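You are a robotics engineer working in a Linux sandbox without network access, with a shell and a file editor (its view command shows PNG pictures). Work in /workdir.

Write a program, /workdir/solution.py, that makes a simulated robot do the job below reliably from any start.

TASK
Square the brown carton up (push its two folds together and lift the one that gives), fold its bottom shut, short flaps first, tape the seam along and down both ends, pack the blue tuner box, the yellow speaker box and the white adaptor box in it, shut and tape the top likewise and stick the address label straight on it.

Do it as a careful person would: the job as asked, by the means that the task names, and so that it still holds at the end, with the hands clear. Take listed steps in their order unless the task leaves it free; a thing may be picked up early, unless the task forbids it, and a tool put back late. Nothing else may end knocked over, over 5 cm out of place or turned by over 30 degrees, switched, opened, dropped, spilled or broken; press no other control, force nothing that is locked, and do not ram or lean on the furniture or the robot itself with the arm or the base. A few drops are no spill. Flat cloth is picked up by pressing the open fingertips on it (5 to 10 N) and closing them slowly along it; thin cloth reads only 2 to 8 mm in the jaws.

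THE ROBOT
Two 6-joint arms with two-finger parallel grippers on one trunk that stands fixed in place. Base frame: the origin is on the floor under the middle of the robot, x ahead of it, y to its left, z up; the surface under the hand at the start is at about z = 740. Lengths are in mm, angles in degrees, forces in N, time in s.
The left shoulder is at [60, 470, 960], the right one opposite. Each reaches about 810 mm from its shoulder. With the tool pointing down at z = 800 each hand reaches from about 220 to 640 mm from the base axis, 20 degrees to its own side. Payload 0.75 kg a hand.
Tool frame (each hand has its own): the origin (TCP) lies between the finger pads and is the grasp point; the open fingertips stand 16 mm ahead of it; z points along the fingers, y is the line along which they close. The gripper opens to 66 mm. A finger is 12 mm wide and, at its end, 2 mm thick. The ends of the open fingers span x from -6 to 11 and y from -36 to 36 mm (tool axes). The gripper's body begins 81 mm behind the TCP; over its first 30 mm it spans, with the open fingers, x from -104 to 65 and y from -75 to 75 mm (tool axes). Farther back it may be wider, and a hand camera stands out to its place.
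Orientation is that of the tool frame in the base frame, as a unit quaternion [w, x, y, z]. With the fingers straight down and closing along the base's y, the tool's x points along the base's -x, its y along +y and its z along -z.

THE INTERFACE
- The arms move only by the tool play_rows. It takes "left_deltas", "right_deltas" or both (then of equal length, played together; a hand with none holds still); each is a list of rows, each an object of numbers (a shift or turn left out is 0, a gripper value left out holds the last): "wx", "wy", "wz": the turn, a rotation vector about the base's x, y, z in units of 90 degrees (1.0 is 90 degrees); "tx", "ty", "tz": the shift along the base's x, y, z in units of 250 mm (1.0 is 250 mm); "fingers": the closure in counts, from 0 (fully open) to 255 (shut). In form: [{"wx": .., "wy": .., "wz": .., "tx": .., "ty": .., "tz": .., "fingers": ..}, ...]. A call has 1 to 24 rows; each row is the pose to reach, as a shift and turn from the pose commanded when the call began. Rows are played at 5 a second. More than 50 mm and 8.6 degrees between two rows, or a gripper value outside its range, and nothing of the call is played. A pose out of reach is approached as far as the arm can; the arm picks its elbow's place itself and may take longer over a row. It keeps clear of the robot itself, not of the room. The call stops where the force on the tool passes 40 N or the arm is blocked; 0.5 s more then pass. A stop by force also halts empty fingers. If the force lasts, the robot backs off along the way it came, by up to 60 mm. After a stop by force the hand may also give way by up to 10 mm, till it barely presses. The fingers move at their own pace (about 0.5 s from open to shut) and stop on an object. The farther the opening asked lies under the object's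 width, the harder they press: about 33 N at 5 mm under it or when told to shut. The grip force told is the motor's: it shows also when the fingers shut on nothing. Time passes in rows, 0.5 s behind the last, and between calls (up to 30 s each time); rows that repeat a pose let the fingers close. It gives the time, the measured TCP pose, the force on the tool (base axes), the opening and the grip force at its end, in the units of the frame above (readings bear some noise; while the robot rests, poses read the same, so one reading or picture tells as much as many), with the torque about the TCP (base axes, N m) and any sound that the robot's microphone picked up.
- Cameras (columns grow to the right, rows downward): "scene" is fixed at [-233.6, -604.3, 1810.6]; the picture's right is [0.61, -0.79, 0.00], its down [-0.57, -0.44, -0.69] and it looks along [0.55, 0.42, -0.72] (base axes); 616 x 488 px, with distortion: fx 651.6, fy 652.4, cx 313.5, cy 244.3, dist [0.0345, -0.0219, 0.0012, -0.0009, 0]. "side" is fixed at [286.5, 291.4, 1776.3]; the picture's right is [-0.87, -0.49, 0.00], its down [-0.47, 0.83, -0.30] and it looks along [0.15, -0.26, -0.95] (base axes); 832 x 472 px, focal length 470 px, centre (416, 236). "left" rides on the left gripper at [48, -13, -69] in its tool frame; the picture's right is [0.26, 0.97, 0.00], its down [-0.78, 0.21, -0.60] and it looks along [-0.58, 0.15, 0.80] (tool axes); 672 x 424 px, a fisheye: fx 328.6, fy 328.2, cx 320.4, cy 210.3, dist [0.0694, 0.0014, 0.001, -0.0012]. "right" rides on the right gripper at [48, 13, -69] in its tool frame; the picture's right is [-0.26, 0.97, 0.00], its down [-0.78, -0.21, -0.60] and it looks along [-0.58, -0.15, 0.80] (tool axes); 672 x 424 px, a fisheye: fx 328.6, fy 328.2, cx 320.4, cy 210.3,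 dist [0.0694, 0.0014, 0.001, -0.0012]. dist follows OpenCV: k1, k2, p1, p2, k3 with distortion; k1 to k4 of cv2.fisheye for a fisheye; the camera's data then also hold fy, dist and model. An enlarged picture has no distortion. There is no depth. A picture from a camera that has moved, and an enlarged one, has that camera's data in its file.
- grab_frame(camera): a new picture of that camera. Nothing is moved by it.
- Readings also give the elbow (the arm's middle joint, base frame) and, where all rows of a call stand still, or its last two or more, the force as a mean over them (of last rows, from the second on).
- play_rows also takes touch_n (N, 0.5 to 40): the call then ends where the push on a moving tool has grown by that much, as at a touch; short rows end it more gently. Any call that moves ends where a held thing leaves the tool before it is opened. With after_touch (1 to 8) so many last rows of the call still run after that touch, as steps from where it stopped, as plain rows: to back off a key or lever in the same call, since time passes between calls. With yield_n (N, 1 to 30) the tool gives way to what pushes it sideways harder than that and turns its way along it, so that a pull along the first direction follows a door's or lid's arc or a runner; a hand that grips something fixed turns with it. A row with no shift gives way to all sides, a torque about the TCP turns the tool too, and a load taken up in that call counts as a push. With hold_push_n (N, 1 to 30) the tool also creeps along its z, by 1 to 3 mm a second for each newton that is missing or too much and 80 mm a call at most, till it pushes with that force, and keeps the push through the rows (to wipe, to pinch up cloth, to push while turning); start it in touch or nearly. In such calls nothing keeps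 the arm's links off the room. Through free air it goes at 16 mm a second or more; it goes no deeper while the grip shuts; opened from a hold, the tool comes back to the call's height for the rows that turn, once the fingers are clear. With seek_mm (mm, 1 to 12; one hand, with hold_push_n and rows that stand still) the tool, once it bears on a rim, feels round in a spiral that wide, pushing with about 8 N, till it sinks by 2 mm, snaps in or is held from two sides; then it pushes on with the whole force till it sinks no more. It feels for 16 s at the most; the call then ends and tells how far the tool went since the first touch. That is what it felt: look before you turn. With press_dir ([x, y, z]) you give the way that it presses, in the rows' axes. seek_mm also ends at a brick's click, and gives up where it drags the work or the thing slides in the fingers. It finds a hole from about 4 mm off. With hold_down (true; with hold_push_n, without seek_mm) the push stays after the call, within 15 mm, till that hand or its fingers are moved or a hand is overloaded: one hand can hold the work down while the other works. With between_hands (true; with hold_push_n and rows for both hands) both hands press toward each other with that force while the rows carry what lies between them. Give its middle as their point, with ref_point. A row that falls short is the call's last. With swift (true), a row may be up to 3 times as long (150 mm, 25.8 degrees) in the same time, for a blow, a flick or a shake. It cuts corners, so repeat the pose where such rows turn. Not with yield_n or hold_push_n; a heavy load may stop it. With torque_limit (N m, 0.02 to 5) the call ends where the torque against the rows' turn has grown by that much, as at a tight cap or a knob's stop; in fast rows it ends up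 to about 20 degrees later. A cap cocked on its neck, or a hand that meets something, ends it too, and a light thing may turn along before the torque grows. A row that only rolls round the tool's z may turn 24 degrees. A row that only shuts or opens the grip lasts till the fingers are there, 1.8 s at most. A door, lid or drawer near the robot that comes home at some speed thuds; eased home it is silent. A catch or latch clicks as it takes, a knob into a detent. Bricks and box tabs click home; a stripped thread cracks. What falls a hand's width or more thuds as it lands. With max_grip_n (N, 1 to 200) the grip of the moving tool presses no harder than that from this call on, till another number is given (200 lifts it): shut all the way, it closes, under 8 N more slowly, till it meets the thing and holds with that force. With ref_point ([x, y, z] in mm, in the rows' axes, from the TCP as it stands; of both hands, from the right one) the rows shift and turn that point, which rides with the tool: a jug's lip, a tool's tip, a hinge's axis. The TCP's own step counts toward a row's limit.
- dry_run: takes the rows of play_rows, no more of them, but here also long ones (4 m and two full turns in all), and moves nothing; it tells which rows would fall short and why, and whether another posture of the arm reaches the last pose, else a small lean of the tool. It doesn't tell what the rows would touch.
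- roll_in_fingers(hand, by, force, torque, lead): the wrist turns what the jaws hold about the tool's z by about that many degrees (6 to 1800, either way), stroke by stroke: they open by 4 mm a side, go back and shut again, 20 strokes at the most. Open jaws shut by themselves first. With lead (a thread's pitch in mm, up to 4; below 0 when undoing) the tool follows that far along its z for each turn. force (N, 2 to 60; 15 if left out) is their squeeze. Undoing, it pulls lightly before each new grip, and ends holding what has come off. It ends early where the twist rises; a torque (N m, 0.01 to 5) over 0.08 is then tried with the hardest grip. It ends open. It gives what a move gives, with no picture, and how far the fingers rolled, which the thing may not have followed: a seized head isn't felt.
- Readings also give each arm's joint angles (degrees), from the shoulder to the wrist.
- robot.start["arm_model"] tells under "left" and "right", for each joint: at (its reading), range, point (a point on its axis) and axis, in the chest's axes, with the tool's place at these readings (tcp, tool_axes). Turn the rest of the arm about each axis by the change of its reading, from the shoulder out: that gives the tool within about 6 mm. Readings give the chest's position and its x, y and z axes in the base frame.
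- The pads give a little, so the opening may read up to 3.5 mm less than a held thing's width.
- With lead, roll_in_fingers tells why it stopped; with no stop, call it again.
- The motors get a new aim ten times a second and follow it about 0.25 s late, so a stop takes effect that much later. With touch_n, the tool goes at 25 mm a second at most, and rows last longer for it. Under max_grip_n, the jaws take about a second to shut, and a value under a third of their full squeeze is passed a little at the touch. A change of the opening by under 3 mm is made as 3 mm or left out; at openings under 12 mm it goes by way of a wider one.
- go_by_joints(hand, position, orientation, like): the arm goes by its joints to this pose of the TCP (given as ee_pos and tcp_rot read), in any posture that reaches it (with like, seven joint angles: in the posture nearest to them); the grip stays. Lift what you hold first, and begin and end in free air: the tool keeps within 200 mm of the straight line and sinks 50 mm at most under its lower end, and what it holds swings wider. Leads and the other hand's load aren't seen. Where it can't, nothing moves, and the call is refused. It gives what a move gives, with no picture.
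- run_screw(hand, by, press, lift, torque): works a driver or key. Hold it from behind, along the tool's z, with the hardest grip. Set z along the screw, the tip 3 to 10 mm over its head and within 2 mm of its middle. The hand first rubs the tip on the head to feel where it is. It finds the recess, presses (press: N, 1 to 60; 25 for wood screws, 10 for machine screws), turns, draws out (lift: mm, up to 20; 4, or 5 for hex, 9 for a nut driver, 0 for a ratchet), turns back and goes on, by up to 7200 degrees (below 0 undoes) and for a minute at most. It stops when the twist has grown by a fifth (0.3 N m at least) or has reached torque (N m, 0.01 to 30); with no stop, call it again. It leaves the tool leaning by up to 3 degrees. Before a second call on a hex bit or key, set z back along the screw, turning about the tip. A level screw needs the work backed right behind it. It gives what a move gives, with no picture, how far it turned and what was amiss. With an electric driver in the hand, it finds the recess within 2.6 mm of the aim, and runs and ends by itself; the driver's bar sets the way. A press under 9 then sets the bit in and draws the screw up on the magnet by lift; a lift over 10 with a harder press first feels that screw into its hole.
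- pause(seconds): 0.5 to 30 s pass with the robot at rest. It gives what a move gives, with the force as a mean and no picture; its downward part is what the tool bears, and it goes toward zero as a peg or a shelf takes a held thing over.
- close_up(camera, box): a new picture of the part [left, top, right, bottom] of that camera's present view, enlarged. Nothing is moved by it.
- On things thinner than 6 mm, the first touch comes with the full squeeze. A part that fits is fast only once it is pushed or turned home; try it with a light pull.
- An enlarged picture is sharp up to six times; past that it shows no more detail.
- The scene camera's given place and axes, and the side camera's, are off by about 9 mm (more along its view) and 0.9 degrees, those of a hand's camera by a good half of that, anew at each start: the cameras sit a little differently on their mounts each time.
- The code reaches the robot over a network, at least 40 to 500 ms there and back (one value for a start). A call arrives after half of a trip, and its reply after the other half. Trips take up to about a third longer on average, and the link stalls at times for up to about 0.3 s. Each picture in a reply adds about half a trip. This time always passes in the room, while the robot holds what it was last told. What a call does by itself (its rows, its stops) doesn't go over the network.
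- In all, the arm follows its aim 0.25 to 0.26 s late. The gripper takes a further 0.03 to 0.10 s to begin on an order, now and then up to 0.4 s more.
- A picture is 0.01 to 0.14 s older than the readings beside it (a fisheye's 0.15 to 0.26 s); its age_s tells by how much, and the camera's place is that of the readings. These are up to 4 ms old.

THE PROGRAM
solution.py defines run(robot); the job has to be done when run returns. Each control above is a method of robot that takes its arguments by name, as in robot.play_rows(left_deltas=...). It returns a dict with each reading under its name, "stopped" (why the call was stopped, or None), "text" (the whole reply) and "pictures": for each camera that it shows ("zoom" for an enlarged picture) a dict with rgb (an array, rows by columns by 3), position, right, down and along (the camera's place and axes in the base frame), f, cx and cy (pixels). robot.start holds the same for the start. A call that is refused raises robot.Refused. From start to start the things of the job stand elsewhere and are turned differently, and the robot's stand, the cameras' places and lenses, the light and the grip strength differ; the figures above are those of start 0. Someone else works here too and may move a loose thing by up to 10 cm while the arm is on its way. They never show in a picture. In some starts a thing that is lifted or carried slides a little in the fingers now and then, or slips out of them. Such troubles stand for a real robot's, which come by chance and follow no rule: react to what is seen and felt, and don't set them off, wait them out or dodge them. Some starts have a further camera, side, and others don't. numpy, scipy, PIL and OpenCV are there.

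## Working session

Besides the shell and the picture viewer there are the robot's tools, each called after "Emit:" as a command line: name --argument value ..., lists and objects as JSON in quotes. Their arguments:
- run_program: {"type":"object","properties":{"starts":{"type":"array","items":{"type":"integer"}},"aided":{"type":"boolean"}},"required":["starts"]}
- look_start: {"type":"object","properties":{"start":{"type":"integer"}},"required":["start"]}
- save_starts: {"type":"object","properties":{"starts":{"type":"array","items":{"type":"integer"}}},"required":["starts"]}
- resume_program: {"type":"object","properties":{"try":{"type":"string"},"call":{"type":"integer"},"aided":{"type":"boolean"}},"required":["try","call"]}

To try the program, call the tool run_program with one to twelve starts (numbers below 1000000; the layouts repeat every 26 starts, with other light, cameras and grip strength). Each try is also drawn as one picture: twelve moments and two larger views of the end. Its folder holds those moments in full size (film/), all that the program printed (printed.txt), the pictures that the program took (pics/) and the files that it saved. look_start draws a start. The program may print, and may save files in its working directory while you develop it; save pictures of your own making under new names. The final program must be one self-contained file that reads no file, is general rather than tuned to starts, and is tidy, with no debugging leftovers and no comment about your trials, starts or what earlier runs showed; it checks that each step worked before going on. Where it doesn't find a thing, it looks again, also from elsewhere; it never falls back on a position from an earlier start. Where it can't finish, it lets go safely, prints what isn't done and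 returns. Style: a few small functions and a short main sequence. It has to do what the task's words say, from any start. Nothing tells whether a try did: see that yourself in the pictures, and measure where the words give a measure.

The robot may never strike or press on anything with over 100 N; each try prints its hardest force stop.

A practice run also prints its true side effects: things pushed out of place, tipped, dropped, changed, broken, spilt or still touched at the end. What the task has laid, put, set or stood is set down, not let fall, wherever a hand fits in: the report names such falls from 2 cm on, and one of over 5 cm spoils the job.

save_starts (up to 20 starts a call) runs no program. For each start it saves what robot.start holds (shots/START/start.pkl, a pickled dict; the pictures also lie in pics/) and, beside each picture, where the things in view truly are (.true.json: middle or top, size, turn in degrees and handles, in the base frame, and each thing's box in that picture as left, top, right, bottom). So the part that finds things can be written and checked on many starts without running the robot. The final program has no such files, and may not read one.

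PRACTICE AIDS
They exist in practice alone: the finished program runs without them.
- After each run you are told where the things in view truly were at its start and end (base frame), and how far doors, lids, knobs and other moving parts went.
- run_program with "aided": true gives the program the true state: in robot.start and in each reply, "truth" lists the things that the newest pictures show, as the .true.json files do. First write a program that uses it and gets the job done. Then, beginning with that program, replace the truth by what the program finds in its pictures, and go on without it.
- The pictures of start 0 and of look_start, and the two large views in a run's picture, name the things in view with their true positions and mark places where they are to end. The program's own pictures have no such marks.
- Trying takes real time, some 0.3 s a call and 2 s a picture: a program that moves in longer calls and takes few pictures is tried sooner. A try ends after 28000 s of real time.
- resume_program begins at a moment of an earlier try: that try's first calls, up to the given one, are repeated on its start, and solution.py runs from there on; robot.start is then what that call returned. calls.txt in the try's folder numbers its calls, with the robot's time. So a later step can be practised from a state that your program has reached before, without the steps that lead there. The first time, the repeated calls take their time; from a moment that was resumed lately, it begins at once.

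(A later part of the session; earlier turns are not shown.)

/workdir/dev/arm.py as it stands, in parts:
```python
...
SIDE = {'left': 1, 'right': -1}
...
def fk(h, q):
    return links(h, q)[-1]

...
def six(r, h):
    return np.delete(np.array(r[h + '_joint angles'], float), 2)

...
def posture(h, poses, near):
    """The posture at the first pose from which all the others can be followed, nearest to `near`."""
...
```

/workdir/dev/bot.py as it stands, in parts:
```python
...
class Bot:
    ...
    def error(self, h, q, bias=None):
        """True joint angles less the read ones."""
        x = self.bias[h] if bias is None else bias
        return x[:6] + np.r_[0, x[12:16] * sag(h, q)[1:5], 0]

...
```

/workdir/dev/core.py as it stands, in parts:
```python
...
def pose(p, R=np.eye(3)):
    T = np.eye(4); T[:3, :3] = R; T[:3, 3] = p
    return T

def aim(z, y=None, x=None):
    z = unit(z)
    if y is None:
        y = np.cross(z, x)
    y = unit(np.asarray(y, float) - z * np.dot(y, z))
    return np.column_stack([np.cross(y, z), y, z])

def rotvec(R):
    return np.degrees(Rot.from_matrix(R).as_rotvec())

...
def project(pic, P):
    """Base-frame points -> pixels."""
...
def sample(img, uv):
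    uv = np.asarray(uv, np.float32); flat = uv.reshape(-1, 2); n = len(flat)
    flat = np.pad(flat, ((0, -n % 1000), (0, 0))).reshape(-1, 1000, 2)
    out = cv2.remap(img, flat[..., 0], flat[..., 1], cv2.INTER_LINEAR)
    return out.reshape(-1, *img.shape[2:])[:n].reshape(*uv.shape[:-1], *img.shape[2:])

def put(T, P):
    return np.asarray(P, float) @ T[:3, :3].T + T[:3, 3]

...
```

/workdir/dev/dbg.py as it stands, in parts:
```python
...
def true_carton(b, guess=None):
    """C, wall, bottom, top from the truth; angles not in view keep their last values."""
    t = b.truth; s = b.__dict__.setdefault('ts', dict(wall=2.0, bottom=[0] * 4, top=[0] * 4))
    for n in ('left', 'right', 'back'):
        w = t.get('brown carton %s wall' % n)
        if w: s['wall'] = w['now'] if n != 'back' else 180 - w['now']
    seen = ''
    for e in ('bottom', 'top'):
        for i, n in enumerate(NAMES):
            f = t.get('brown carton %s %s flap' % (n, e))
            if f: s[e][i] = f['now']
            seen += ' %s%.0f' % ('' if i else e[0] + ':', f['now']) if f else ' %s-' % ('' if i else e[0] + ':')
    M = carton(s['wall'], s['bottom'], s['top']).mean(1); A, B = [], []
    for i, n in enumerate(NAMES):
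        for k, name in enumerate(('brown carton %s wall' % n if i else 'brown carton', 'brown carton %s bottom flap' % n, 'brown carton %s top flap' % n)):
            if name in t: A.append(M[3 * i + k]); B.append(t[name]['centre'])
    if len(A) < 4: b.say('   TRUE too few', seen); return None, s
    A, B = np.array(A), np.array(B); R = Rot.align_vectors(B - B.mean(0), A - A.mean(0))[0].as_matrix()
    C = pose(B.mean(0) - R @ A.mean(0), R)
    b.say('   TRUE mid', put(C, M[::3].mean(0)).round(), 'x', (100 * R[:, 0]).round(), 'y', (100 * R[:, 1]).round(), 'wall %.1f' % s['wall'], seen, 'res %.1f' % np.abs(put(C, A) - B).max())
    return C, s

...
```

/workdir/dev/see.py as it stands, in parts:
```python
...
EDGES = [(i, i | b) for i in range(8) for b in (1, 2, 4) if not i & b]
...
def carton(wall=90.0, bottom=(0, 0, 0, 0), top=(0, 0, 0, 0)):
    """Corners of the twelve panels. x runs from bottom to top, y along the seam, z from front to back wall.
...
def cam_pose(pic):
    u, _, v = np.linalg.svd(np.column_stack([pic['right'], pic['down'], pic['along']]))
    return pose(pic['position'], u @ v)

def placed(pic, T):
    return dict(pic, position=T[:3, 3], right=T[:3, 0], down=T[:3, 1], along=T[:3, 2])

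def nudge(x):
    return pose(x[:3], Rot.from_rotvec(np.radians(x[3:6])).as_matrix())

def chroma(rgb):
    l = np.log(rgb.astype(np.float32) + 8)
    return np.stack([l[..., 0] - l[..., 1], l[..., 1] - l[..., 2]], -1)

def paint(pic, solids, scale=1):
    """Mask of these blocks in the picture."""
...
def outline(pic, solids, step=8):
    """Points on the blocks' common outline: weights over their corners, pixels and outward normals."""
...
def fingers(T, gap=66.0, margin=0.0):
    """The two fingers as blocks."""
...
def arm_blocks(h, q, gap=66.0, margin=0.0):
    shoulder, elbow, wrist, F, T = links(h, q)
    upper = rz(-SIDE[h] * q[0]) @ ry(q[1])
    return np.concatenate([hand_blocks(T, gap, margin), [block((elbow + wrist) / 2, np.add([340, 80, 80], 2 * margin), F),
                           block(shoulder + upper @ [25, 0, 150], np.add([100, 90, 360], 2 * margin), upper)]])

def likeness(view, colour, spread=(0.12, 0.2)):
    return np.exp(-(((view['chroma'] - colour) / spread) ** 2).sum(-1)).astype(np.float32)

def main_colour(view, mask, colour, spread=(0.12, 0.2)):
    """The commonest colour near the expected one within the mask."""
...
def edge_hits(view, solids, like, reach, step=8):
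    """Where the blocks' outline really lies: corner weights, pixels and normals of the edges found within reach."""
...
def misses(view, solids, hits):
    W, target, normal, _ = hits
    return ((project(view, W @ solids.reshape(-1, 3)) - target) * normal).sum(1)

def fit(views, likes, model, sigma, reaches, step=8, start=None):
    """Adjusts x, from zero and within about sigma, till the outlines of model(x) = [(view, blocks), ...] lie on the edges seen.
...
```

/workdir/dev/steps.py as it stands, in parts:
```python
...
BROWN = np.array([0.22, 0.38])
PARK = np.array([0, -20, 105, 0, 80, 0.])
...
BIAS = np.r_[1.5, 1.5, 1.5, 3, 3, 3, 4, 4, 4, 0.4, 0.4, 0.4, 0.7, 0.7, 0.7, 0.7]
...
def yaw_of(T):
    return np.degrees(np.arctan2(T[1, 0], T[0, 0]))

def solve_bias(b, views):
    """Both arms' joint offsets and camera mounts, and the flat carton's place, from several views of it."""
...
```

View /tmp/m.png

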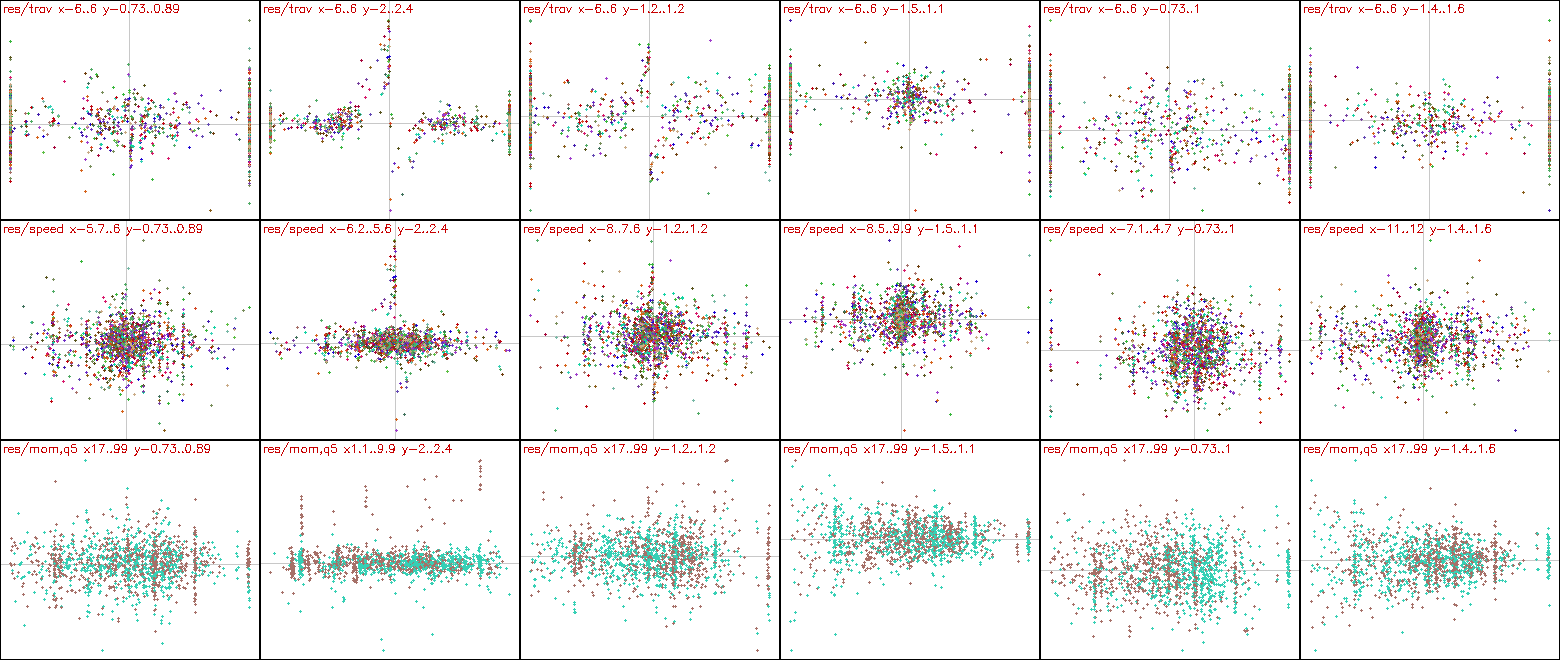

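```bash
cd /workdir/dev
python3 - <<'EOF'
import pickle, numpy as np
views, things, mount = pickle.load(open('../runs/054_start0/survey.pkl','rb'))
for n,t in things.items(): print(n, {k:v for k,v in t.items() if k!='name'})
print(views[0].keys())
EOF
ls ../runs/054_start0/pics | head -12; cat pnp.py | head -40
```

```text
brown carton {'centre': [432.0, -24.0, 742.0], 'size': [240.0, 101.0, 4.0], 'yaw': -88.0, 'tilt': 0, 'foot_top_z': [740.0, 744.0]}
blue tuner box {'centre': [438.0, 407.0, 768.0], 'size': [120.0, 50.0, 40.0], 'yaw': 5.0, 'tilt': 0, 'foot_top_z': [748.0, 788.0]}
brown carton inside {'top': [387.0, -26.0, 829.0], 'size': [228.0, 158.0], 'yaw': -88.0}
yellow speaker box {'centre': [440.0, 312.0, 766.0], 'size': [110.0, 42.0, 36.0], 'yaw': 1.0, 'tilt': 0, 'foot_top_z': [748.0, 784.0]}
white adaptor box {'centre': [442.0, 212.0, 772.0], 'size': [140.0, 54.0, 48.0], 'yaw': -2.0, 'tilt': 0, 'foot_top_z': [748.0, 796.0]}
address label {'centre': [522.0, -402.0, 823.0], 'size': [76.0, 114.0, 0.0], 'yaw': -89.0, 'tilt': 0, 'foot_top_z': [822.0, 824.0]}
order board {'centre': [440.0, 302.0, 744.0], 'size': [220.0, 340.0, 8.0], 'yaw': 1.0, 'tilt': 0, 'foot_top_z': [740.0, 748.0]}
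brown carton front bottom flap {'centre': [338.0, -27.0, 742.0], 'handles': [[302.0, 10.0, 742.0]], 'moves': 'turns', 'axis': [-0.03, 1.0, 0.0], 'pivot': [381.0, -26.0, 742.0], 'now': -0.0, 'shut_open': [90.0, 0.0]}
brown carton back bottom flap {'centre': [343.0, -197.0, 752.0], 'handles': [[310.0, -237.0, 751.0]], 'moves': 'turns', 'axis': [0.03, -1.0, 0.0], 'pivot': [387.0, -196.0, 752.0], 'now': 0.1, 'shut_open': [90.0, 0.0]}
brown carton left bottom flap {'centre': [341.0, 8.0, 749.0], 'handles': [[307.0, -21.0, 749.0]], 'moves': 'turns', 'axis': [0.03, -1.0, 0.03], 'pivot': [384.0, 9.0, 749.0], 'now': 0.1, 'shut_open': [90.0, 0.0]}
brown carton back wall {'centre': [437.0, -194.0, 752.0], 'moves': 'turns', 'axis': [-1.0, -0.03, 0.0], 'pivot': [441.0, -314.0, 750.0], 'now': 178.0, 'shut_open': [90.0, 0.0]}
brown carton left wall {'centre': [431.0, 11.0, 749.0], 'moves': 'turns', 'axis': [-1.0, -0.03, 0.0], 'pivot': [433.0, -74.0, 750.0], 'now': 2.0, 'shut_open': [90.0, 0.0]}
brown carton right bottom flap {'centre': [348.0, -232.0, 745.0], 'handles': [[313.0, -206.0, 744.0]], 'moves': 'turns', 'axis': [-0.03, 1.0, -0.03], 'pivot': [392.0, -231.0, 745.0], 'now': -0.1, 'shut_open': [90.0, 0.0]}
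brown carton right wall {'centre': [438.0, -230.0, 745.0], 'moves': 'turns', 'axis': [-1.0, -0.03, 0.0], 'pivot': [436.0, -144.0, 744.0], 'now': 2.0, 'shut_open': [90.0, 0.0]}
brown carton left top flap {'centre': [521.0, 14.0, 749.0], 'handles': [[555.0, 15.0, 749.0]], 'moves': 'turns', 'axis': [-0.03, 1.0, -0.03], 'pivot': [477.0, 12.0, 749.0], 'now': 0.1, 'shut_open': [90.0, 0.0]}
brown carton front top flap {'centre': [526.0, -21.0, 742.0], 'handles': [[560.0, -20.0, 742.0]], 'moves': 'turns', 'axis': [0.03, -1.0, 0.0], 'pivot': [482.0, -23.0, 742.0], 'now': -0.0, 'shut_open': [90.0, 0.0]}
packing board {'centre': [453.0, -459.0, 744.0], 'size': [260.0, 340.0, 8.0], 'yaw': -89.0, 'tilt': 0, 'foot_top_z': [740.0, 748.0]}
red tape gun {'centre': [443.0, -531.0, 777.0], 'size': [307.0, 125.0, 58.0], 'yaw': 1.0, 'tilt': 0, 'foot_top_z': [748.0, 806.0], 'handles': [[349.0, -550.0, 777.0]]}
label feeder {'centre': [548.0, -402.0, 785.0], 'size': [120.0, 118.0, 75.0], 'yaw': -89.0, 'tilt': 0, 'foot_top_z': [748.0, 823.0]}
brown carton back top flap {'centre': [531.0, -191.0, 752.0], 'handles': [[566.0, -190.0, 751.0]], 'moves': 'turns', 'axis': [-0.03, 1.0, 0.0], 'pivot': [488.0, -193.0, 752.0], 'now': 0.1, 'shut_open': [90.0, 0.0]}
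brown carton right top flap {'centre': [528.0, -226.0, 745.0], 'handles': [[563.0, -225.0, 745.0]], 'moves': 'turns', 'axis': [0.03, -1.0, 0.03], 'pivot': [485.0, -228.0, 745.0], 'now': -0.1, 'shut_open': [90.0, 0.0]}
dict_keys(['position', 'right', 'down', 'along', 'f', 'cx', 'cy', 'fy', 'dist', 'model', 'age_s', 'hand', 'read', 'truth'])
000_left.json
000_left.png
000_right.json
000_right.png
000_scene.json
000_scene.png
000_side.json
000_side.png
003_left.json
003_left.png
004_right.json
004_right.png
import pickle,sys
from see import *
def prep(pic,C):
    T0=cam_pose(pic); g=cv2.GaussianBlur(pic['rgb'],(0,0),0.7); ch=chroma(g); lum=np.log(g.astype(np.float32).mean(2)+8)
    Cz=C@pose([0,0,-77]); us=np.arange(-220,220,3.); vs=np.arange(-390,220,3.)
    v=flat_view(pic,Cz,us,vs); cv=chroma(v)
    m=(np.abs(cv[...,0]-.22)<.12)&(np.abs(cv[...,1]-.38)<.18); ref=np.median(cv[m],0)
    S=np.exp(-(((ch-ref)/[.12,.2])**2).sum(-1)).astype(np.float32)
    fing=(lum<np.median(np.log(v[m].mean(-1)+8))-0.85)&(np.abs(ch).max(-1)<.2)
    n,lab=cv2.connectedComponents(cv2.morphologyEx(fing.astype(np.uint8),cv2.MORPH_OPEN,np.ones((5,5))))
    fing=cv2.dilate(np.isin(lab,[k for k in set(lab[-30])|set(lab[300]) if k]).astype(np.uint8),np.ones((9,9)))
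    ok=(1-fing).astype(np.float32); ok[:3]=0; ok[:,:3]=0; ok[:,-3:]=0
    U,V=np.meshgrid(us,vs,indexing='ij'); uv=project(pic,put(Cz,np.stack([U,V,0*U],-1).reshape(-1,3)))
    sv=((sample(S,uv)-.4)*sample(ok,uv)).reshape(U.shape)
    best=None
    for a in np.arange(-8,8.1,1):
        k=cv2.warpAffine(sv,cv2.getRotationMatrix2D((len(vs)/2,len(us)/2),a,1),sv.shape[::-1])
        r=cv2.boxFilter(k,-1,(137,90),borderType=cv2.BORDER_CONSTANT); i,j=np.unravel_index(r.argmax(),r.shape)
        if best is None or r[i,j]>best[0]: best=(r[i,j],a,i,j)
    _,a,i,j=best; M=cv2.invertAffineTransform(cv2.getRotationMatrix2D((len(vs)/2,len(us)/2),a,1)); j,i=M@[j,i,1]
    Cs=C@pose([us[0]+3*i,vs[0]+3*j,0],rz(-a))@pose([0,85,0])
    return C@np.linalg.inv(Cs)@T0,S,g.astype(np.float32),ok
def solve(pic,C):
    T,S,g,ok=prep(pic,C); solids=put(C,carton(2.0)); lin=(g/255)**2.2
    for rad in (18,12,7,4,3):
        W,p,nrm=outline(placed(pic,T),solids); P=W@solids.reshape(-1,3)
        s=np.arange(-rad-3,rad+3.01,.5); uv=p[:,None]+nrm[:,None]*s[:,None]
        a=sample(S,uv); o=sample(ok,uv); c3=sample(g,uv)
        r=np.linalg.norm(c3[:,8:-4]-c3[:,4:-8],axis=-1)*np.clip(a[:,:-12]-a[:,12:],0,1)*o[:,:-12]*o[:,12:]
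        k=r.argmax(1); good=(r.max(1)>6)&(k>0)&(k<r.shape[1]-1)
        kk=np.clip(k,1,r.shape[1]-2); I=np.arange(len(k)); d=(r[I,kk-1]-r[I,kk+1])/(2*(r[I,kk-1]-2*r[I,kk]+r[I,kk+1])-1e-9)
        tgt=(p+nrm*(s[6:-6][k]+.5*np.clip(d,-1,1))[:,None])[good]; N=nrm[good]
        f=lambda x:((project(placed(pic,T@nudge(x)),P[good])-tgt)*N).sum(1)
        sol=least_squares(lambda x:np.r_[f(x),x/[20,20,20,3,3,3]*(rad>5)],np.zeros(6),loss='cauchy',f_scale=max(.5,rad/5)); res=f(sol.x); T=T@nudge(sol.x)
    inl=np.abs(res)<1.2
    return T,W[good][inl],tgt[inl],N[inl],res[inl].std()
if __name__=='__main__':
  for s in (0,1,7):
    log,things=pickle.load(open(f'/workdir/runs/008_start{s}/cal.pkl','rb'))
    c=things['brown carton']; C=pose([*c['centre'][:2],829],rz(c['yaw']+90)); out=[]
```

```bash
cd /workdir/dev; cat > cal2.py <<'EOF'
import pickle, glob, sys, time, os
from steps import *
from multiprocessing import Pool
cv2.setNumThreads(1)
class B(Bot):
    def __init__(s): pass
def load(R):
    views, things, mount = pickle.load(open(R+'/survey.pkl','rb'))
    files=[f for f in sorted(glob.glob(R+'/pics/*.png')) if not os.path.basename(f).startswith('000')]
    for v,f in zip(views,files): v['rgb']=cv2.imread(f)[...,::-1].copy()
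    return views,things,mount
def dress(b,views,i,bias):
    v=views[i]; h=v['hand']; o=views[i^1]; rough=not bias[h].any()
    q=v['read']+b.error(h,v['read'],bias[h]); T=fk(h,q); v=placed(v,T@b.mount[h]@nudge(bias[h][6:12]))
    hidden=paint(v,np.concatenate([fingers(T,66,6 if rough else 2),arm_blocks(o['hand'],o['read']+b.error(o['hand'],o['read'],bias[o['hand']]),66,25 if rough else 5)]))
    hidden[[0,1,-2,-1]]=hidden[:,[0,1,-2,-1]]=1
    smooth=cv2.GaussianBlur(v['rgb'].astype(np.float32),(0,0),0.7)
    return dict(v,smooth=smooth,chroma=chroma(smooth),clear=(1-hidden).astype(np.float32))
def one(R):
    views,things,mount=load(R); b=B(); b.mount=mount; z={h:np.zeros(16) for h in SIDE}
    t=time.time(); bias,C,found=solve_bias(b,[dress(b,views,i,z) for i in range(12)])
    c=things['brown carton']; moved=[n for n in things if 'centre' in things[n] and len({tuple(v['truth'][n]['centre']) for v in views if n in v['truth']})>1]
    pickle.dump(bias,open(R+'/bias.pkl','wb'))
    return '%s t%.0f dC %s dyaw %.1f z %s found %s moved %s'%(R[-7:],time.time()-t,C[:2,3]-c['centre'][:2],yaw_of(C)-90-c['yaw'],c['foot_top_z'],(np.array(found)*100).astype(int),moved)
if __name__=='__main__':
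    for s in Pool(2).imap(one,sorted(glob.glob('../runs/054_*'))): print(s)
EOF
OMP_NUM_THREADS=1 OPENBLAS_NUM_THREADS=1 python3 cal2.py
```

```text
_start0 t4 dC [ 4.1 -6.9] dyaw -0.9 z [740.0, 744.0] found [93 92 86 97 94 88 68 78 96 95 97 97] moved []
start10 t4 dC [3.2 6.3] dyaw 0.5 z [740.0, 745.0] found [91 73 94 85 74 78 92 90 98 94 97 66] moved []
start13 t4 dC [ 6.8 -5.5] dyaw -0.3 z [740.0, 745.0] found [75 90 79 96 92 79 96 90 96 93 94 85] moved []
start14 t4 dC [ 4.9 -4.3] dyaw -0.5 z [740.0, 744.0] found [94 92 94 96 75 91 97 99 99 65 83 89] moved []
start17 t4 dC [ 0.6 -6.1] dyaw -0.2 z [740.0, 744.0] found [98 92 92 96 82 82 79 93 95 95 97 98] moved []
start18 t4 dC [ 6.8 -1.1] dyaw -0.0 z [743.0, 750.0] found [74 90 85 90 93 82 95 91 88 89 78 84] moved []
start19 t4 dC [5.8 1.9] dyaw -0.9 z [740.0, 745.0] found [94 85 97 88 85 87 99 87 98 81 95 77] moved []
_start2 t4 dC [5.9 8.5] dyaw -0.2 z [740.0, 747.0] found [52 65 83 86 94 70 91 74 74 82 83 85] moved []
start21 t4 dC [  4.8 -11. ] dyaw -1.2 z [740.0, 744.0] found [ 78  89  79  93  86  80  84  90 100  91  78  87] moved []
_start4 t4 dC [ 4.6 -5.2] dyaw -0.8 z [740.0, 745.0] found [ 85  82  86  93  89  84  91  89 100  76  82  89] moved []
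_start5 t4 dC [7.9 7.1] dyaw 0.6 z [740.0, 745.0] found [68 82 79 94 91 70 90 87 93 98 79 84] moved []
_start9 t4 dC [12.2  6.5] dyaw 0.5 z [740.0, 746.0] found [89 85 90 80 78 66 90 95 95 89 93 88] moved []
```

```bash
cd /workdir/dev; cat > cal3.py <<'EOF'
from cal2 import *
def true_flat(things):
    M=carton(2.0).mean(1); A=[];Bq=[]
    for i,n in enumerate(('front','left','back','right')):
        for k,name in enumerate(('brown carton %s wall'%n if i else 'brown carton','brown carton %s bottom flap'%n,'brown carton %s top flap'%n)):
            if name in things: A.append(M[3*i+k]); Bq.append(things[name]['centre'])
    A,Bq=np.array(A),np.array(Bq); R=Rot.align_vectors(Bq-Bq.mean(0),A-A.mean(0))[0].as_matrix(); C=pose(Bq.mean(0)-R@A.mean(0),R)
    return C,np.abs(put(C,A)-Bq).max()
def one(R):
    views,things,mount=load(R); b=B(); b.mount=mount; bias=pickle.load(open(R+'/bias.pkl','rb'))
    C,res=true_flat(things); vs=[dress(b,views,i,bias) for i in range(12)]; flat=carton(2.0)
    likes=[likeness(v,main_colour(v,paint(v,put(C,flat)),BROWN)) for v in vs]
    def model(x):
        bi={'left':x[:16],'right':x[16:32]}; solids=put(C@nudge(x[32:38]),flat)
        return [(placed(v,fk(v['hand'],v['read']+b.error(v['hand'],v['read'],bi[v['hand']]))@b.mount[v['hand']]@nudge(bi[v['hand']][6:12])),solids) for v in vs]
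    out=R[-7:]+' res %.1f tilt %s'%(res,rotvec(C[:3,:3])[:2]); X0=np.r_[bias['left'],bias['right'],np.zeros(6)]; sols=[]
    for sg in ([30,30,.01,.01,.01,5],[.01]*6):
        x,found=fit(vs,likes,model,np.r_[BIAS,BIAS,sg],(12,6,3,3),start=X0); sols.append(x)
        hits=[edge_hits(v,s,l,3) for (v,s),l in zip(model(x),likes)]; r=np.concatenate([misses(v,s,h) for (v,s),h in zip(model(x),hits)])
        out+=' | found %.2f med %.2f'%(np.mean(found),np.median(np.abs(r)))
    out+=' dC %s'%sols[0][32:34]
    for k,h in enumerate(SIDE):
        T=pose([430,SIDE[h]*100,800],aim(-Z,Y)); q=posture(h,[T],PARK)
        P=[put(np.linalg.inv(C@nudge(x[32:38])),fk(h,q+b.error(h,q,x[16*k:16*k+16]))[:3,3]) for x in sols]; out+=' rel %s'%(P[0]-P[1])
    pickle.dump(({'left':sols[1][:16],'right':sols[1][16:32]},C),open(R+'/truebias.pkl','wb'))
    return out+'\n      %s\n      %s'%(sols[1][:16],sols[1][16:32])
if __name__=='__main__':
    for s in Pool(2).imap(one,sorted(glob.glob('../runs/054_*'))): print(s)
EOF
OMP_NUM_THREADS=1 OPENBLAS_NUM_THREADS=1 python3 cal3.py
```

```text
_start0 res 0.9 tilt [-0. -0.] | found 0.91 med 0.32 | found 0.90 med 0.35 dC [ 3.  -6.7] rel [-2.8  4.   2.6] rel [ 0.8  2.2 -1.8]
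      [ 1.3  1.1 -0.8 -3.  -0.9 -0.3 -7.  -0.2  0.5  0.3  0.3  0.3 -0.2  0.4  0.3 -1.2]
      [-0.2 -0.4  0.   0.2  0.6  2.  -5.5 -3.8  7.2 -0.  -0.2 -0.   0.1  0.3 -0.1 -0.4]
start10 res 0.6 tilt [-0.3  0.1] | found 0.88 med 0.31 | found 0.89 med 0.33 dC [0.9 3.2] rel [ 0.4 -0.5 -0.1] rel [-1.7 -1.6 -0.3]
      [-1.5  0.3 -0.3  3.5  2.4  0.3 -3.5 -1.5  6.7  0.6  0.4  0.3 -0.  -0.5 -0.1 -1.1]
      [ 0.7 -0.3  0.2 -1.3 -0.7  0.1  5.4  0.7 -4.4  0.3  0.2  0.1 -0.1  0.6  0.2 -0.5]
start13 res 0.6 tilt [-0.3  0.1] | found 0.89 med 0.29 | found 0.88 med 0.33 dC [ 5.6 -5.7] rel [-2.   4.4  1.9] rel [-1.2  0.4 -1.9]
      [-1.3 -0.  -0.2  3.8  1.   1.   0.  -1.5 -9.7 -0.   0.4  0.2  0.2  0.2 -0.4 -1.8]
      [  1.1   0.8  -0.9  -2.4   1.1  -1.   -1.    1.6 -12.9   0.1   0.2   0.2  -0.3  -0.1   0.8   1.1]
start14 res 0.6 tilt [-0.  0.] | found 0.91 med 0.33 | found 0.90 med 0.39 dC [ 6.2 -3.1] rel [-3.1  2.6  1.4] rel [-0.3  0.1 -0.2]
      [ 1.1  0.3 -0.  -2.8 -0.6  2.6 -1.5 -1.5 -4.7 -0.6 -0.4 -0.4 -0.1  0.2 -0.  -0.1]
      [ 0.8  1.7 -0.3 -2.8  0.7 -1.1  0.2 -2.6 -9.1 -0.4  0.2  0.1 -0.5 -1.1 -0.5 -1.3]
start17 res 0.1 tilt [-0. -0.] | found 0.93 med 0.29 | found 0.91 med 0.34 dC [ 0.9 -6.8] rel [-1.5  3.3  1.4] rel [ 0.9  3.4 -2.3]
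      [ 0.4  1.  -0.5 -2.1  0.6 -0.  -0.4  0.  -0.2 -1.   0.7  0.6 -0.3 -0.1  0.1 -1.1]
      [ 0.2  0.1 -0.3 -1.4  1.7 -1.6  8.  -3.1  8.2  0.  -0.1 -0.2  0.1 -0.4  0.5  0.7]
start18 res 0.8 tilt [ 0.6 -0.2] | found 0.88 med 0.29 | found 0.86 med 0.35 dC [ 7.8 -2. ] rel [-0.6  3.5  0.2] rel [-4.6 -1.1  1.1]
      [-0.3  0.8 -0.9  2.8 -0.7 -3.1  7.3  3.   0.1  0.2 -0.6 -0.4 -0.3  0.3  0.   0.1]
      [-0.7 -0.6  0.1  2.7 -0.5 -0.6  1.5  3.2 -3.1 -0.3  0.2  0.1  0.2  0.8 -0.2  0.3]
start19 res 0.7 tilt [-0.2 -0.3] | found 0.89 med 0.32 | found 0.89 med 0.31 dC [4.8 2.5] rel [-1.7 -0.3 -1.6] rel [ 0.6 -2.2 -0. ]
      [ 0.9  0.2 -0.2 -1.8 -0.4  4.7 -1.  -6.2 -3.  -0.6 -0.2 -0.3 -0.2  0.4 -0.2  0.8]
      [-0.3  0.   0.   0.5 -0.5 -2.8 -2.5  1.2 -5.5 -0.4 -0.2 -0.2  0.1  0.5 -0.2 -0.9]
_start2 res 0.5 tilt [-0.8  0.2] | found 0.87 med 0.32 | found 0.86 med 0.34 dC [4.2 3.2] rel [-0.8  0.  -0.2] rel [-2.3 -3.1  1.9]
      [ 0.7  1.5 -0.8 -2.6  1.5  0.3 -4.2 -1.  -4.   0.1  0.1  0.1 -0.5 -0.6 -0.1 -1.1]
      [ 0.1  0.6 -1.1  0.5 -0.4  1.  -1.4 -2.   0.1 -0.1  0.1  0.1 -0.2  1.4 -0.  -0.1]
start21 res 0.4 tilt [-0.1  0.2] | found 0.87 med 0.31 | found 0.84 med 0.40 dC [  3.1 -11.4] rel [-2.8  5.7  3.7] rel [ 1.3  3.1 -2.3]
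      [-0.9 -0.  -0.   3.7 -1.4  2.5 -3.5  9.3 -3.2 -0.4  0.2  0.1  0.2  0.4 -0.2 -0.7]
      [ 0.   0.   0.2 -2.1  1.9 -2.1  2.9 -2.   2.5  0.  -0.4 -0.4 -0.1 -0.3  0.2 -0.4]
_start4 res 0.7 tilt [-0.4  0. ] | found 0.87 med 0.37 | found 0.88 med 0.37 dC [ 2.5 -4.5] rel [-2.3  2.7  1. ] rel [ 0.4  1.1 -0.8]
      [ -0.1  -0.4  -0.   -0.1  -0.    2.4  -4.4  -4.4 -17.6   0.1   0.3   0.2   0.1   1.   -0.   -1.2]
      [-1.5 -0.3 -0.1  4.2  0.3 -0.9 -4.   4.2 -4.  -0.1 -0.2 -0.1  0.2  0.4  0.2 -1.7]
_start5 res 0.6 tilt [-0.3 -0.1] | found 0.86 med 0.33 | found 0.82 med 0.40 dC [6.5 9.2] rel [ 0.3 -0.3 -0.2] rel [-3.9 -7.3  1. ]
      [-0.   0.3 -0.1 -1.4  1.8  2.1 -1.1  2.8  1.4  0.3  0.3  0.2  0.  -0.3  0.1 -0.3]
      [  1.   -0.5  -0.7   1.1  -3.8  -2.2  -2.9  -1.1 -20.9  -0.4   0.7   0.5   0.3   2.    1.    0.6]
_start9 res 0.6 tilt [-0.5  0.1] | found 0.89 med 0.33 | found 0.87 med 0.35 dC [7.9 0.8] rel [-2.9  0.9  0.3] rel [-1.  -2.7  1.8]
      [ 0.9 -0.3  0.4 -1.9 -1.3  3.4  4.6 -0.4 -0.5 -0.6  0.2  0.   0.1  0.2  0.4  0.3]
      [  0.3   1.6  -1.2  -0.    0.2   1.3  -1.4   2.2 -16.5  -0.2  -0.    0.   -0.4  -0.1  -0.5   0.3]
```

```bash
cd /workdir/dev; cat > fing1.py <<'EOF'
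from cal2 import *
rows=[]
for R in ['../runs/054_start%d'%s for s in (0,4,5,18)]:
    views,things,mount=load(R); row=[]
    for k,h in enumerate(SIDE):
        im=np.sort([v['rgb'] for v in views[k::2]],0)[-2].copy()
        v=placed(views[k],mount[h]); 
        for c in fingers(np.eye(4),66):
            for i,j in EDGES:
                p=project(v,c[i]+(c[j]-c[i])*np.linspace(0,1,8)[:,None]); cv2.polylines(im,[p.round().astype(np.int32)],False,(255,0,0))
        row.append(im[60:330,60:620]); print(h,views[k]['f'],views[k]['cx'],views[k]['cy'],mount[h][:3,3])
    rows.append(np.hstack(row))
cv2.imwrite('/tmp/m.png',np.vstack(rows)[...,::-1])
EOF
python3 fing1.py
```

```text
left 328.6 320.4 210.3 [ 49.1 -12.4 -69.1]
right 328.6 320.4 210.3 [ 48.2  13.9 -69.4]
left 328.6 320.4 210.3 [ 47.4 -13.2 -67.2]
right 328.6 320.4 210.3 [ 48.7  13.1 -69.4]
left 328.6 320.4 210.3 [ 48.8 -12.1 -68.9]
right 328.6 320.4 210.3 [ 47.4  13.  -69.5]
left 328.6 320.4 210.3 [ 48.4 -13.1 -68.9]
right 328.6 320.4 210.3 [ 48.1  12.7 -69.5]
```

View /tmp/m.png

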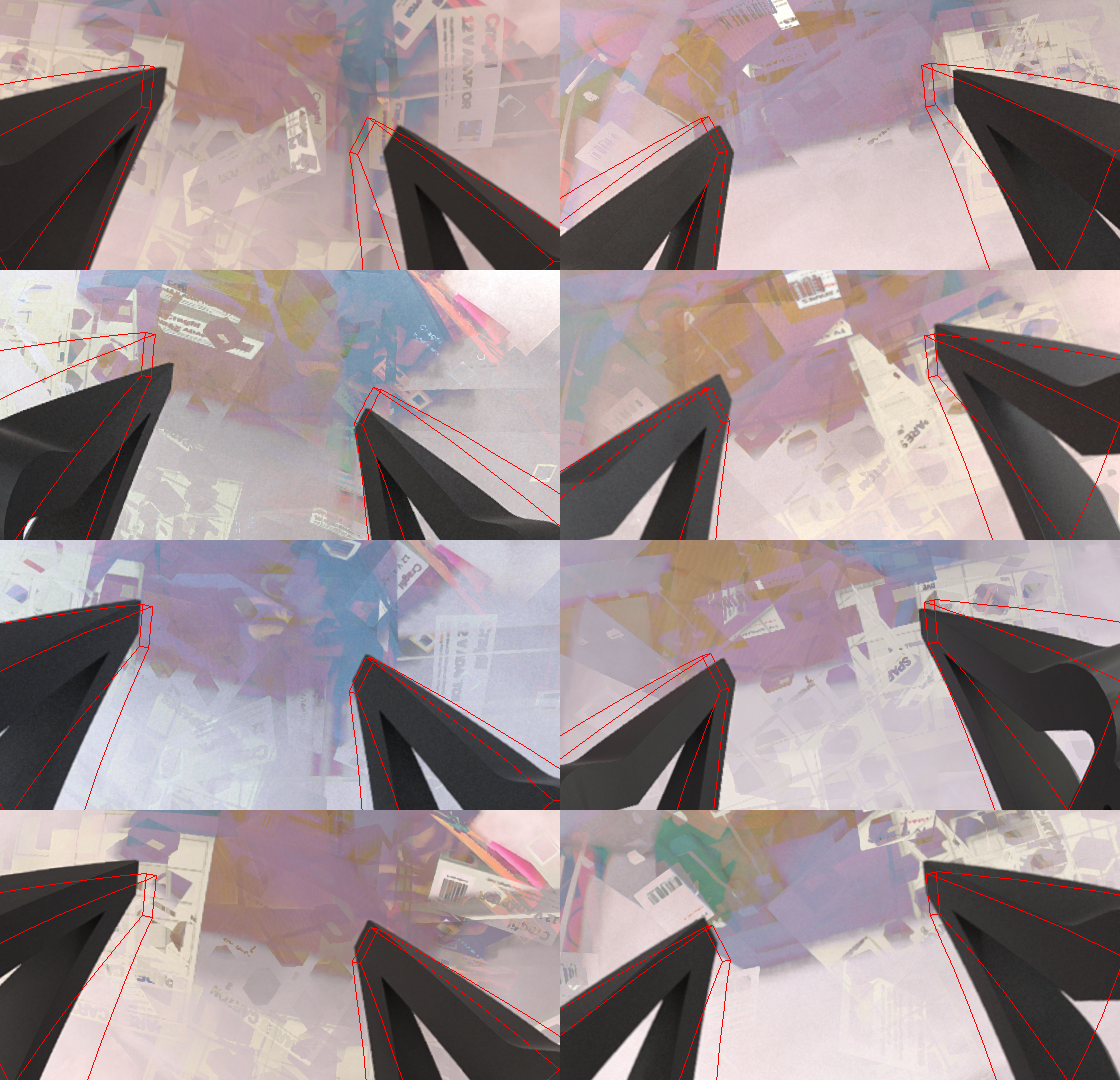

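```bash
cd /workdir/dev; cat > n1.py <<'EOF'
import pickle, glob
from bot import *
np.set_printoptions(precision=2)
def readpose(r,h):
    w,x,y,z = r[h+'_tcp_rot']; return pose(r[h+'_ee_pos'], Rot.from_quat([x,y,z,w]).as_matrix())
v6=lambda T:np.r_[T[:3,3],rotvec(T[:3,:3])]
for s in (0,4,5):
    L=pickle.load(open('../runs/054_start%d/calls.pkl'%s,'rb')); last=L[0][2]; M={h:[] for h in SIDE}
    for name,kw,r in L[1:]:
        if name=='play_rows': last=r
        elif name=='grab_frame':
            h=kw['camera']; C=cam_pose(r['pictures'][h]); M[h].append((np.linalg.inv(fk(h,six(last,h)))@C,np.linalg.inv(readpose(last,h))@C, np.linalg.inv(fk(h,six(last,h)))@readpose(last,h)))
            keys=r.keys()
    for h in SIDE:
        for k in range(3):
            A=np.array([v6(np.linalg.inv(M[h][0][k] if k<2 else np.eye(4))@m[k]) for m in M[h]]); print(s,h,k,np.mean([m[k][:3,3] for m in M[h]],0),'std',A.std(0), '' if k<2 else A.mean(0))
print(keys, r['pictures'].keys() if 'pictures' in r else '')
for name,kw,r in L[1:]:
    if name=='grab_frame': print(r['text'][:600]); print(r['pictures']); break
print(L[0][2]['arm_model']['left'])
EOF
python3 n1.py
```

```text
0 left 0 [ 48.56 -12.74 -69.43] std [0.68 0.87 0.71 0.1  0.05 0.07] 
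0 left 1 [ 48.61 -12.63 -69.36] std [0.55 0.83 0.83 0.09 0.06 0.04] 
0 left 2 [-0.11 -0.06 -0.12] std [0.22 0.18 0.19 0.06 0.07 0.05] [-0.11 -0.06 -0.12  0.01 -0.06 -0.06]
0 right 0 [ 47.78  13.32 -69.  ] std [0.6  0.61 0.79 0.12 0.1  0.08] 
0 right 1 [ 47.8   13.24 -68.95] std [0.51 0.56 0.65 0.08 0.14 0.08] 
0 right 2 [-0.03  0.06 -0.06] std [0.15 0.24 0.19 0.07 0.07 0.09] [-0.03  0.06 -0.06 -0.03 -0.02  0.06]
4 left 0 [ 47.11 -12.89 -67.42] std [0.41 0.61 0.7  0.11 0.09 0.11] 
4 left 1 [ 47.19 -12.78 -67.52] std [0.55 0.61 0.7  0.08 0.07 0.07] 
4 left 2 [-0.14 -0.04  0.04] std [0.18 0.31 0.27 0.07 0.07 0.05] [-0.14 -0.04  0.04 -0.01 -0.07 -0.07]
4 right 0 [ 48.24  12.98 -69.3 ] std [0.47 0.45 0.67 0.12 0.07 0.07] 
4 right 1 [ 48.22  12.93 -69.23] std [0.44 0.42 0.68 0.11 0.08 0.06] 
4 right 2 [-0.06  0.03 -0.14] std [0.13 0.19 0.19 0.04 0.05 0.07] [-0.06  0.03 -0.14 -0.01 -0.07  0.04]
5 left 0 [ 48.35 -12.39 -69.63] std [0.65 0.61 0.34 0.18 0.06 0.12] 
5 left 1 [ 48.36 -12.26 -69.63] std [0.47 0.68 0.34 0.21 0.07 0.09] 
5 left 2 [-0.05 -0.07 -0.03] std [0.26 0.29 0.29 0.07 0.04 0.06] [-0.05 -0.07 -0.03 -0.01 -0.04 -0.06]
5 right 0 [ 47.84  13.12 -69.19] std [0.41 0.85 0.62 0.18 0.05 0.12] 
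5 right 1 [ 47.81  13.03 -69.08] std [0.52 0.83 0.52 0.17 0.06 0.11] 
5 right 2 [ 0.04  0.07 -0.12] std [0.23 0.19 0.13 0.05 0.04 0.05] [ 0.04  0.07 -0.12 -0.01 -0.    0.04]
dict_keys(['stopped', 'text', 'taken', 'truth', 'pictures']) dict_keys([])
taken
{'left': {'position': array([ 192. ,  351.4, 1121.6]), 'right': array([ 0.13,  0.87, -0.47]), 'down': array([0.79, 0.19, 0.58]), 'along': array([ 0.6 , -0.45, -0.67]), 'f': 328.6, 'cx': 320.4, 'cy': 210.3, 'fy': 328.2, 'dist': array([ 0.07,  0.  ,  0.  , -0.  ]), 'model': 'fisheye', 'age_s': 0.23}}
{'at': [51.04, 12.49, 0.0, 73.62, -0.03, 94.61, 51.0], 'range': [[-175.0, 175.0], [-104.0, 70.0], [0.0, 0.0], [2.0, 178.0], [-175.0, 175.0], [-105.0, 126.0], [-175.0, 175.0]], 'point': [[60.0, 470.0, -48.0], [60.0, 470.0, 0.0], [60.0, 470.0, 0.0], [137.3, 374.3, 280.0], [262.8, 219.2, 293.6], [325.5, 141.6, 300.4], [324.7, 142.6, 195.7]], 'axis': [[0.0, 0.0, -1.0], [0.7776, 0.6287, 0.0], [0.0, 0.0, 0.0], [0.7776, 0.6287, 0.0], [-0.6273, 0.7758, -0.0679], [0.7776, 0.6288, 0.0005], [0.0074, -0.0101, 0.9999]], 'slides': [False, False, False, False, False, False, False], 'tcp': [324.1, 143.6, 100.7], 'tool_axes': [[-1.0, 0.0, 0.0066], [0.0, 1.0, 0.0101], [-0.0066, 0.0101, -0.9999]]}
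```

```bash
cd /workdir/dev
cat > fing2.py <<'EOF'
from cal2 import *
np.set_printoptions(precision=1)
def finger(p,s):
    x0,x1,t,xa,xb,ya,yb,z=p; y=33
    return np.array([[x,s*b,zz] for xs,zz,ys in (((xa,xb),-15,(y+ya,y+yb)),((x0,x1),z,(y,y+t))) for x in xs for b in ys],float)
two=lambda p:np.array([finger(p,1),finger(p,-1)])
P0=np.array([-6,6,2.5,-17,17,1,13,16.5])
data=[]
for R in sorted(glob.glob('../runs/054_*')):
    views,things,mount=load(R)
    for k,h in enumerate(SIDE):
        im=np.max([v['rgb'] for v in views[k:12:2]],0); M=mount[h]
        sm=cv2.GaussianBlur(im.astype(np.float32),(0,0),.7); lum=sm.mean(2); hi=np.median(lum[:100]); lo=np.percentile(lum[150:],15)
        like=np.clip((hi*.5+lo*.5-lum)/(hi-lo)*3+.5,0,1).astype(np.float32)
        v=dict(placed(views[k],M),rgb=im,smooth=sm,clear=np.ones_like(lum)); W,p,n=outline(v,two(P0),2); Pts=W@two(P0).reshape(-1,3); keep=Pts[:,2]>-12; Pts,n=Pts[keep],n[keep]
        g=np.arange(-16,17,2.); G=np.stack(np.meshgrid(g,g,g),-1).reshape(-1,3); bl=cv2.GaussianBlur(like,(0,0),4)
        uv=project(v,(Pts[None]+G[:,None]).reshape(-1,3)).reshape(len(G),-1,2); sc=(sample(bl,uv-5*n)-sample(bl,uv+5*n)).mean(1); d=G[sc.argmax()]
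        data.append([v,like,M,np.r_[-M[:3,:3].T@d,0,0,0],h,R,lo,hi])
p=P0.copy(); SG=np.array([4,4,7,.35,.35,.35])
def hits_of(D,p,reach):
    v=placed(D[0],D[2]@nudge(D[3])); W,t,n,m=edge_hits(v,two(p),D[1],reach,1.5); k=(W@two(p).reshape(-1,3))[:,2]>-12; return W[k],t[k],n[k],m
for reach in (10,6,3,3):
    H=[hits_of(D,p,reach) for D in data]
    def cost(x):
        r=np.concatenate([misses(placed(D[0],D[2]@nudge(x[8+6*i:14+6*i])),two(x[:8]),h) for i,(D,h) in enumerate(zip(data,H))])/max(.7,reach/5)
        return np.r_[np.sign(r)*np.sqrt(np.log1p(r*r))*.5,(x[8:].reshape(-1,6)/SG).ravel(),(x[:8]-P0)/[1,2,1,9,9,3,9,.5]]
    x=least_squares(cost,np.r_[p,np.ravel([D[3] for D in data])],max_nfev=8).x; p=x[:8]
    for i,D in enumerate(data): D[3]=x[8+6*i:14+6*i]
    print(reach,p)
N=np.array([D[3] for D in data]); print('mean',N.mean(0),'std',N.std(0))
ims=[]
for D in data:
    bias,C=pickle.load(open(D[5]+'/truebias.pkl','rb')); b0=pickle.load(open(D[5]+'/bias.pkl','rb')); v=placed(D[0],D[2]@nudge(D[3])); r=misses(v,two(p),hits_of(D,p,3))
    print(D[5][-7:],D[4][0],D[3],'carton',b0[D[4]][6:9],'true',bias[D[4]][6:9],'n',len(r),'med %.2f'%np.median(np.abs(r)),int(D[6]),int(D[7]))
    im=D[0]['rgb'].copy(); im=cv2.resize(im,None,fx=2,fy=2)
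    for u in outline(v,two(p),1.5)[1]: cv2.circle(im,tuple((u*2+.5).round().astype(int)),1,(255,0,0),-1)
    ims.append(im[180:600,200:1150])
cv2.imwrite('/tmp/m.png',np.vstack([np.hstack(ims[:2]),np.hstack(ims[18:20])])[...,::-1])
EOF
python3 fing2.py
```

```text
10 [ -4.4   5.9   2.6 -15.3  11.9   3.2  17.4  16.2]
6 [ -4.    6.    2.3 -14.9  12.5   3.   15.4  16.6]
3 [ -4.    6.1   1.8 -14.9  12.5   2.9  15.2  16.6]
3 [ -4.    6.1   1.8 -14.8  12.6   2.9  15.   16.5]
mean [-0.6  1.   1.7 -0.   0.   0. ] std [3.  2.5 6.4 0.2 0.1 0.4]
_start0 l [-6.9 -0.7  9.6  0.2 -0.  -0.1] carton [-6.3 -2.9  7. ] true [-7.  -0.2  0.5] n 96 med 0.12 50 193
_start0 r [-5.4 -1.4  8.4  0.1 -0.2  0.3] carton [-6.4 -3.5  4.9] true [-5.5 -3.8  7.2] n 96 med 0.11 67 169
start10 l [-2.6  0.  10.   0.4 -0.  -0. ] carton [-3.2 -1.5  6.3] true [-3.5 -1.5  6.7] n 96 med 0.12 61 233
start10 r [4.  1.2 0.4 0.1 0.2 0.2] carton [ 5.2  1.6 -2.2] true [ 5.4  0.7 -4.4] n 90 med 0.11 80 196
start13 l [-0.1 -2.3 -2.3  0.1 -0.   0.5] carton [ 0.3 -4.1 -3. ] true [ 0.  -1.5 -9.7] n 96 med 0.10 57 212
start13 r [ 0.2  3.6 -9.2  0.  -0.   0.3] carton [  0.8   3.7 -12.4] true [ -1.    1.6 -12.9] n 96 med 0.09 51 172
start14 l [-3.7 -0.2  0.3 -0.2 -0.1 -0.4] carton [-3.3 -3.5 -0.7] true [-1.5 -1.5 -4.7] n 96 med 0.15 49 192
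start14 r [ 1.1 -0.4 -3.4 -0.   0.   0.3] carton [ 0.2 -2.5 -9.1] true [ 0.2 -2.6 -9.1] n 94 med 0.12 68 181
start17 l [ 0.2  2.4  7.2 -0.4  0.1  0.4] carton [ 0.4 -0.3  3. ] true [-0.4  0.  -0.2] n 96 med 0.25 51 194
start17 r [ 7.5  0.2  8.   0.1  0.2 -0.2] carton [ 6.1 -2.5  4.2] true [ 8.  -3.1  8.2] n 96 med 0.09 58 168
start18 l [ 2.4  4.1  7.8  0.2  0.2 -0.8] carton [8.  2.  2.2] true [7.3 3.  0.1] n 97 med 0.13 53 211
start18 r [ 2.1  4.   3.7 -0.1  0.   0.4] carton [ 4.1  3.  -0.2] true [ 1.5  3.2 -3.1] n 96 med 0.14 49 180
start19 l [-3.4 -2.7  0.8 -0.1 -0.  -0.1] carton [-2.7 -3.9 -1.9] true [-1.  -6.2 -3. ] n 96 med 0.15 46 192
start19 r [-1.9  2.2  1.3 -0.2  0.2 -0.8] carton [-2.7  1.6 -2.5] true [-2.5  1.2 -5.5] n 94 med 0.14 63 193
_start2 l [-3.7 -0.4 -0.   0.1 -0.   0.2] carton [-4.4 -2.  -4.3] true [-4.2 -1.  -4. ] n 96 med 0.10 54 210
_start2 r [-0.5 -1.8  7.7 -0.   0.1 -0.1] carton [ 0.4 -4.4  3.6] true [-1.4 -2.   0.1] n 96 med 0.07 46 180
start21 l [-2.5  6.5  7.5 -0.2  0.1 -0.1] carton [-2.8  4.1  5. ] true [-3.5  9.3 -3.2] n 97 med 0.12 59 209
start21 r [ 0.7  1.3  1.3 -0.1 -0.  -0.2] carton [ 2.5 -0.4 -2.6] true [ 2.9 -2.   2.5] n 95 med 0.14 83 182
_start4 l [ -2.5  -3.9 -12.9   0.1  -0.    0.1] carton [ -3.6  -6.2 -11.4] true [ -4.4  -4.4 -17.6] n 96 med 0.14 55 235
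_start4 r [-2.1  5.1  1.4 -0.1  0.  -0.3] carton [-4.9  4.9 -5.3] true [-4.   4.2 -4. ] n 76 med 0.18 70 175
_start5 l [ 1.1  2.4  5.4  0.1  0.1 -0.1] carton [-0.8  2.5  2.2] true [-1.1  2.8  1.4] n 93 med 0.09 56 206
_start5 r [-1.2  2.  -9.5  0.1  0.   0.6] carton [ -1.2   0.8 -12.9] true [ -2.9  -1.1 -20.9] n 96 med 0.12 61 172
_start9 l [ 1.7  1.3  5.8 -0.1  0.2 -0.3] carton [ 2.4 -2.3  2.7] true [ 4.6 -0.4 -0.5] n 96 med 0.20 50 199
_start9 r [ 0.2  1.3 -7.8 -0.1 -0.1  0.4] carton [-3.  -0.7 -4.6] true [ -1.4   2.2 -16.5] n 89 med 0.12 66 192
```

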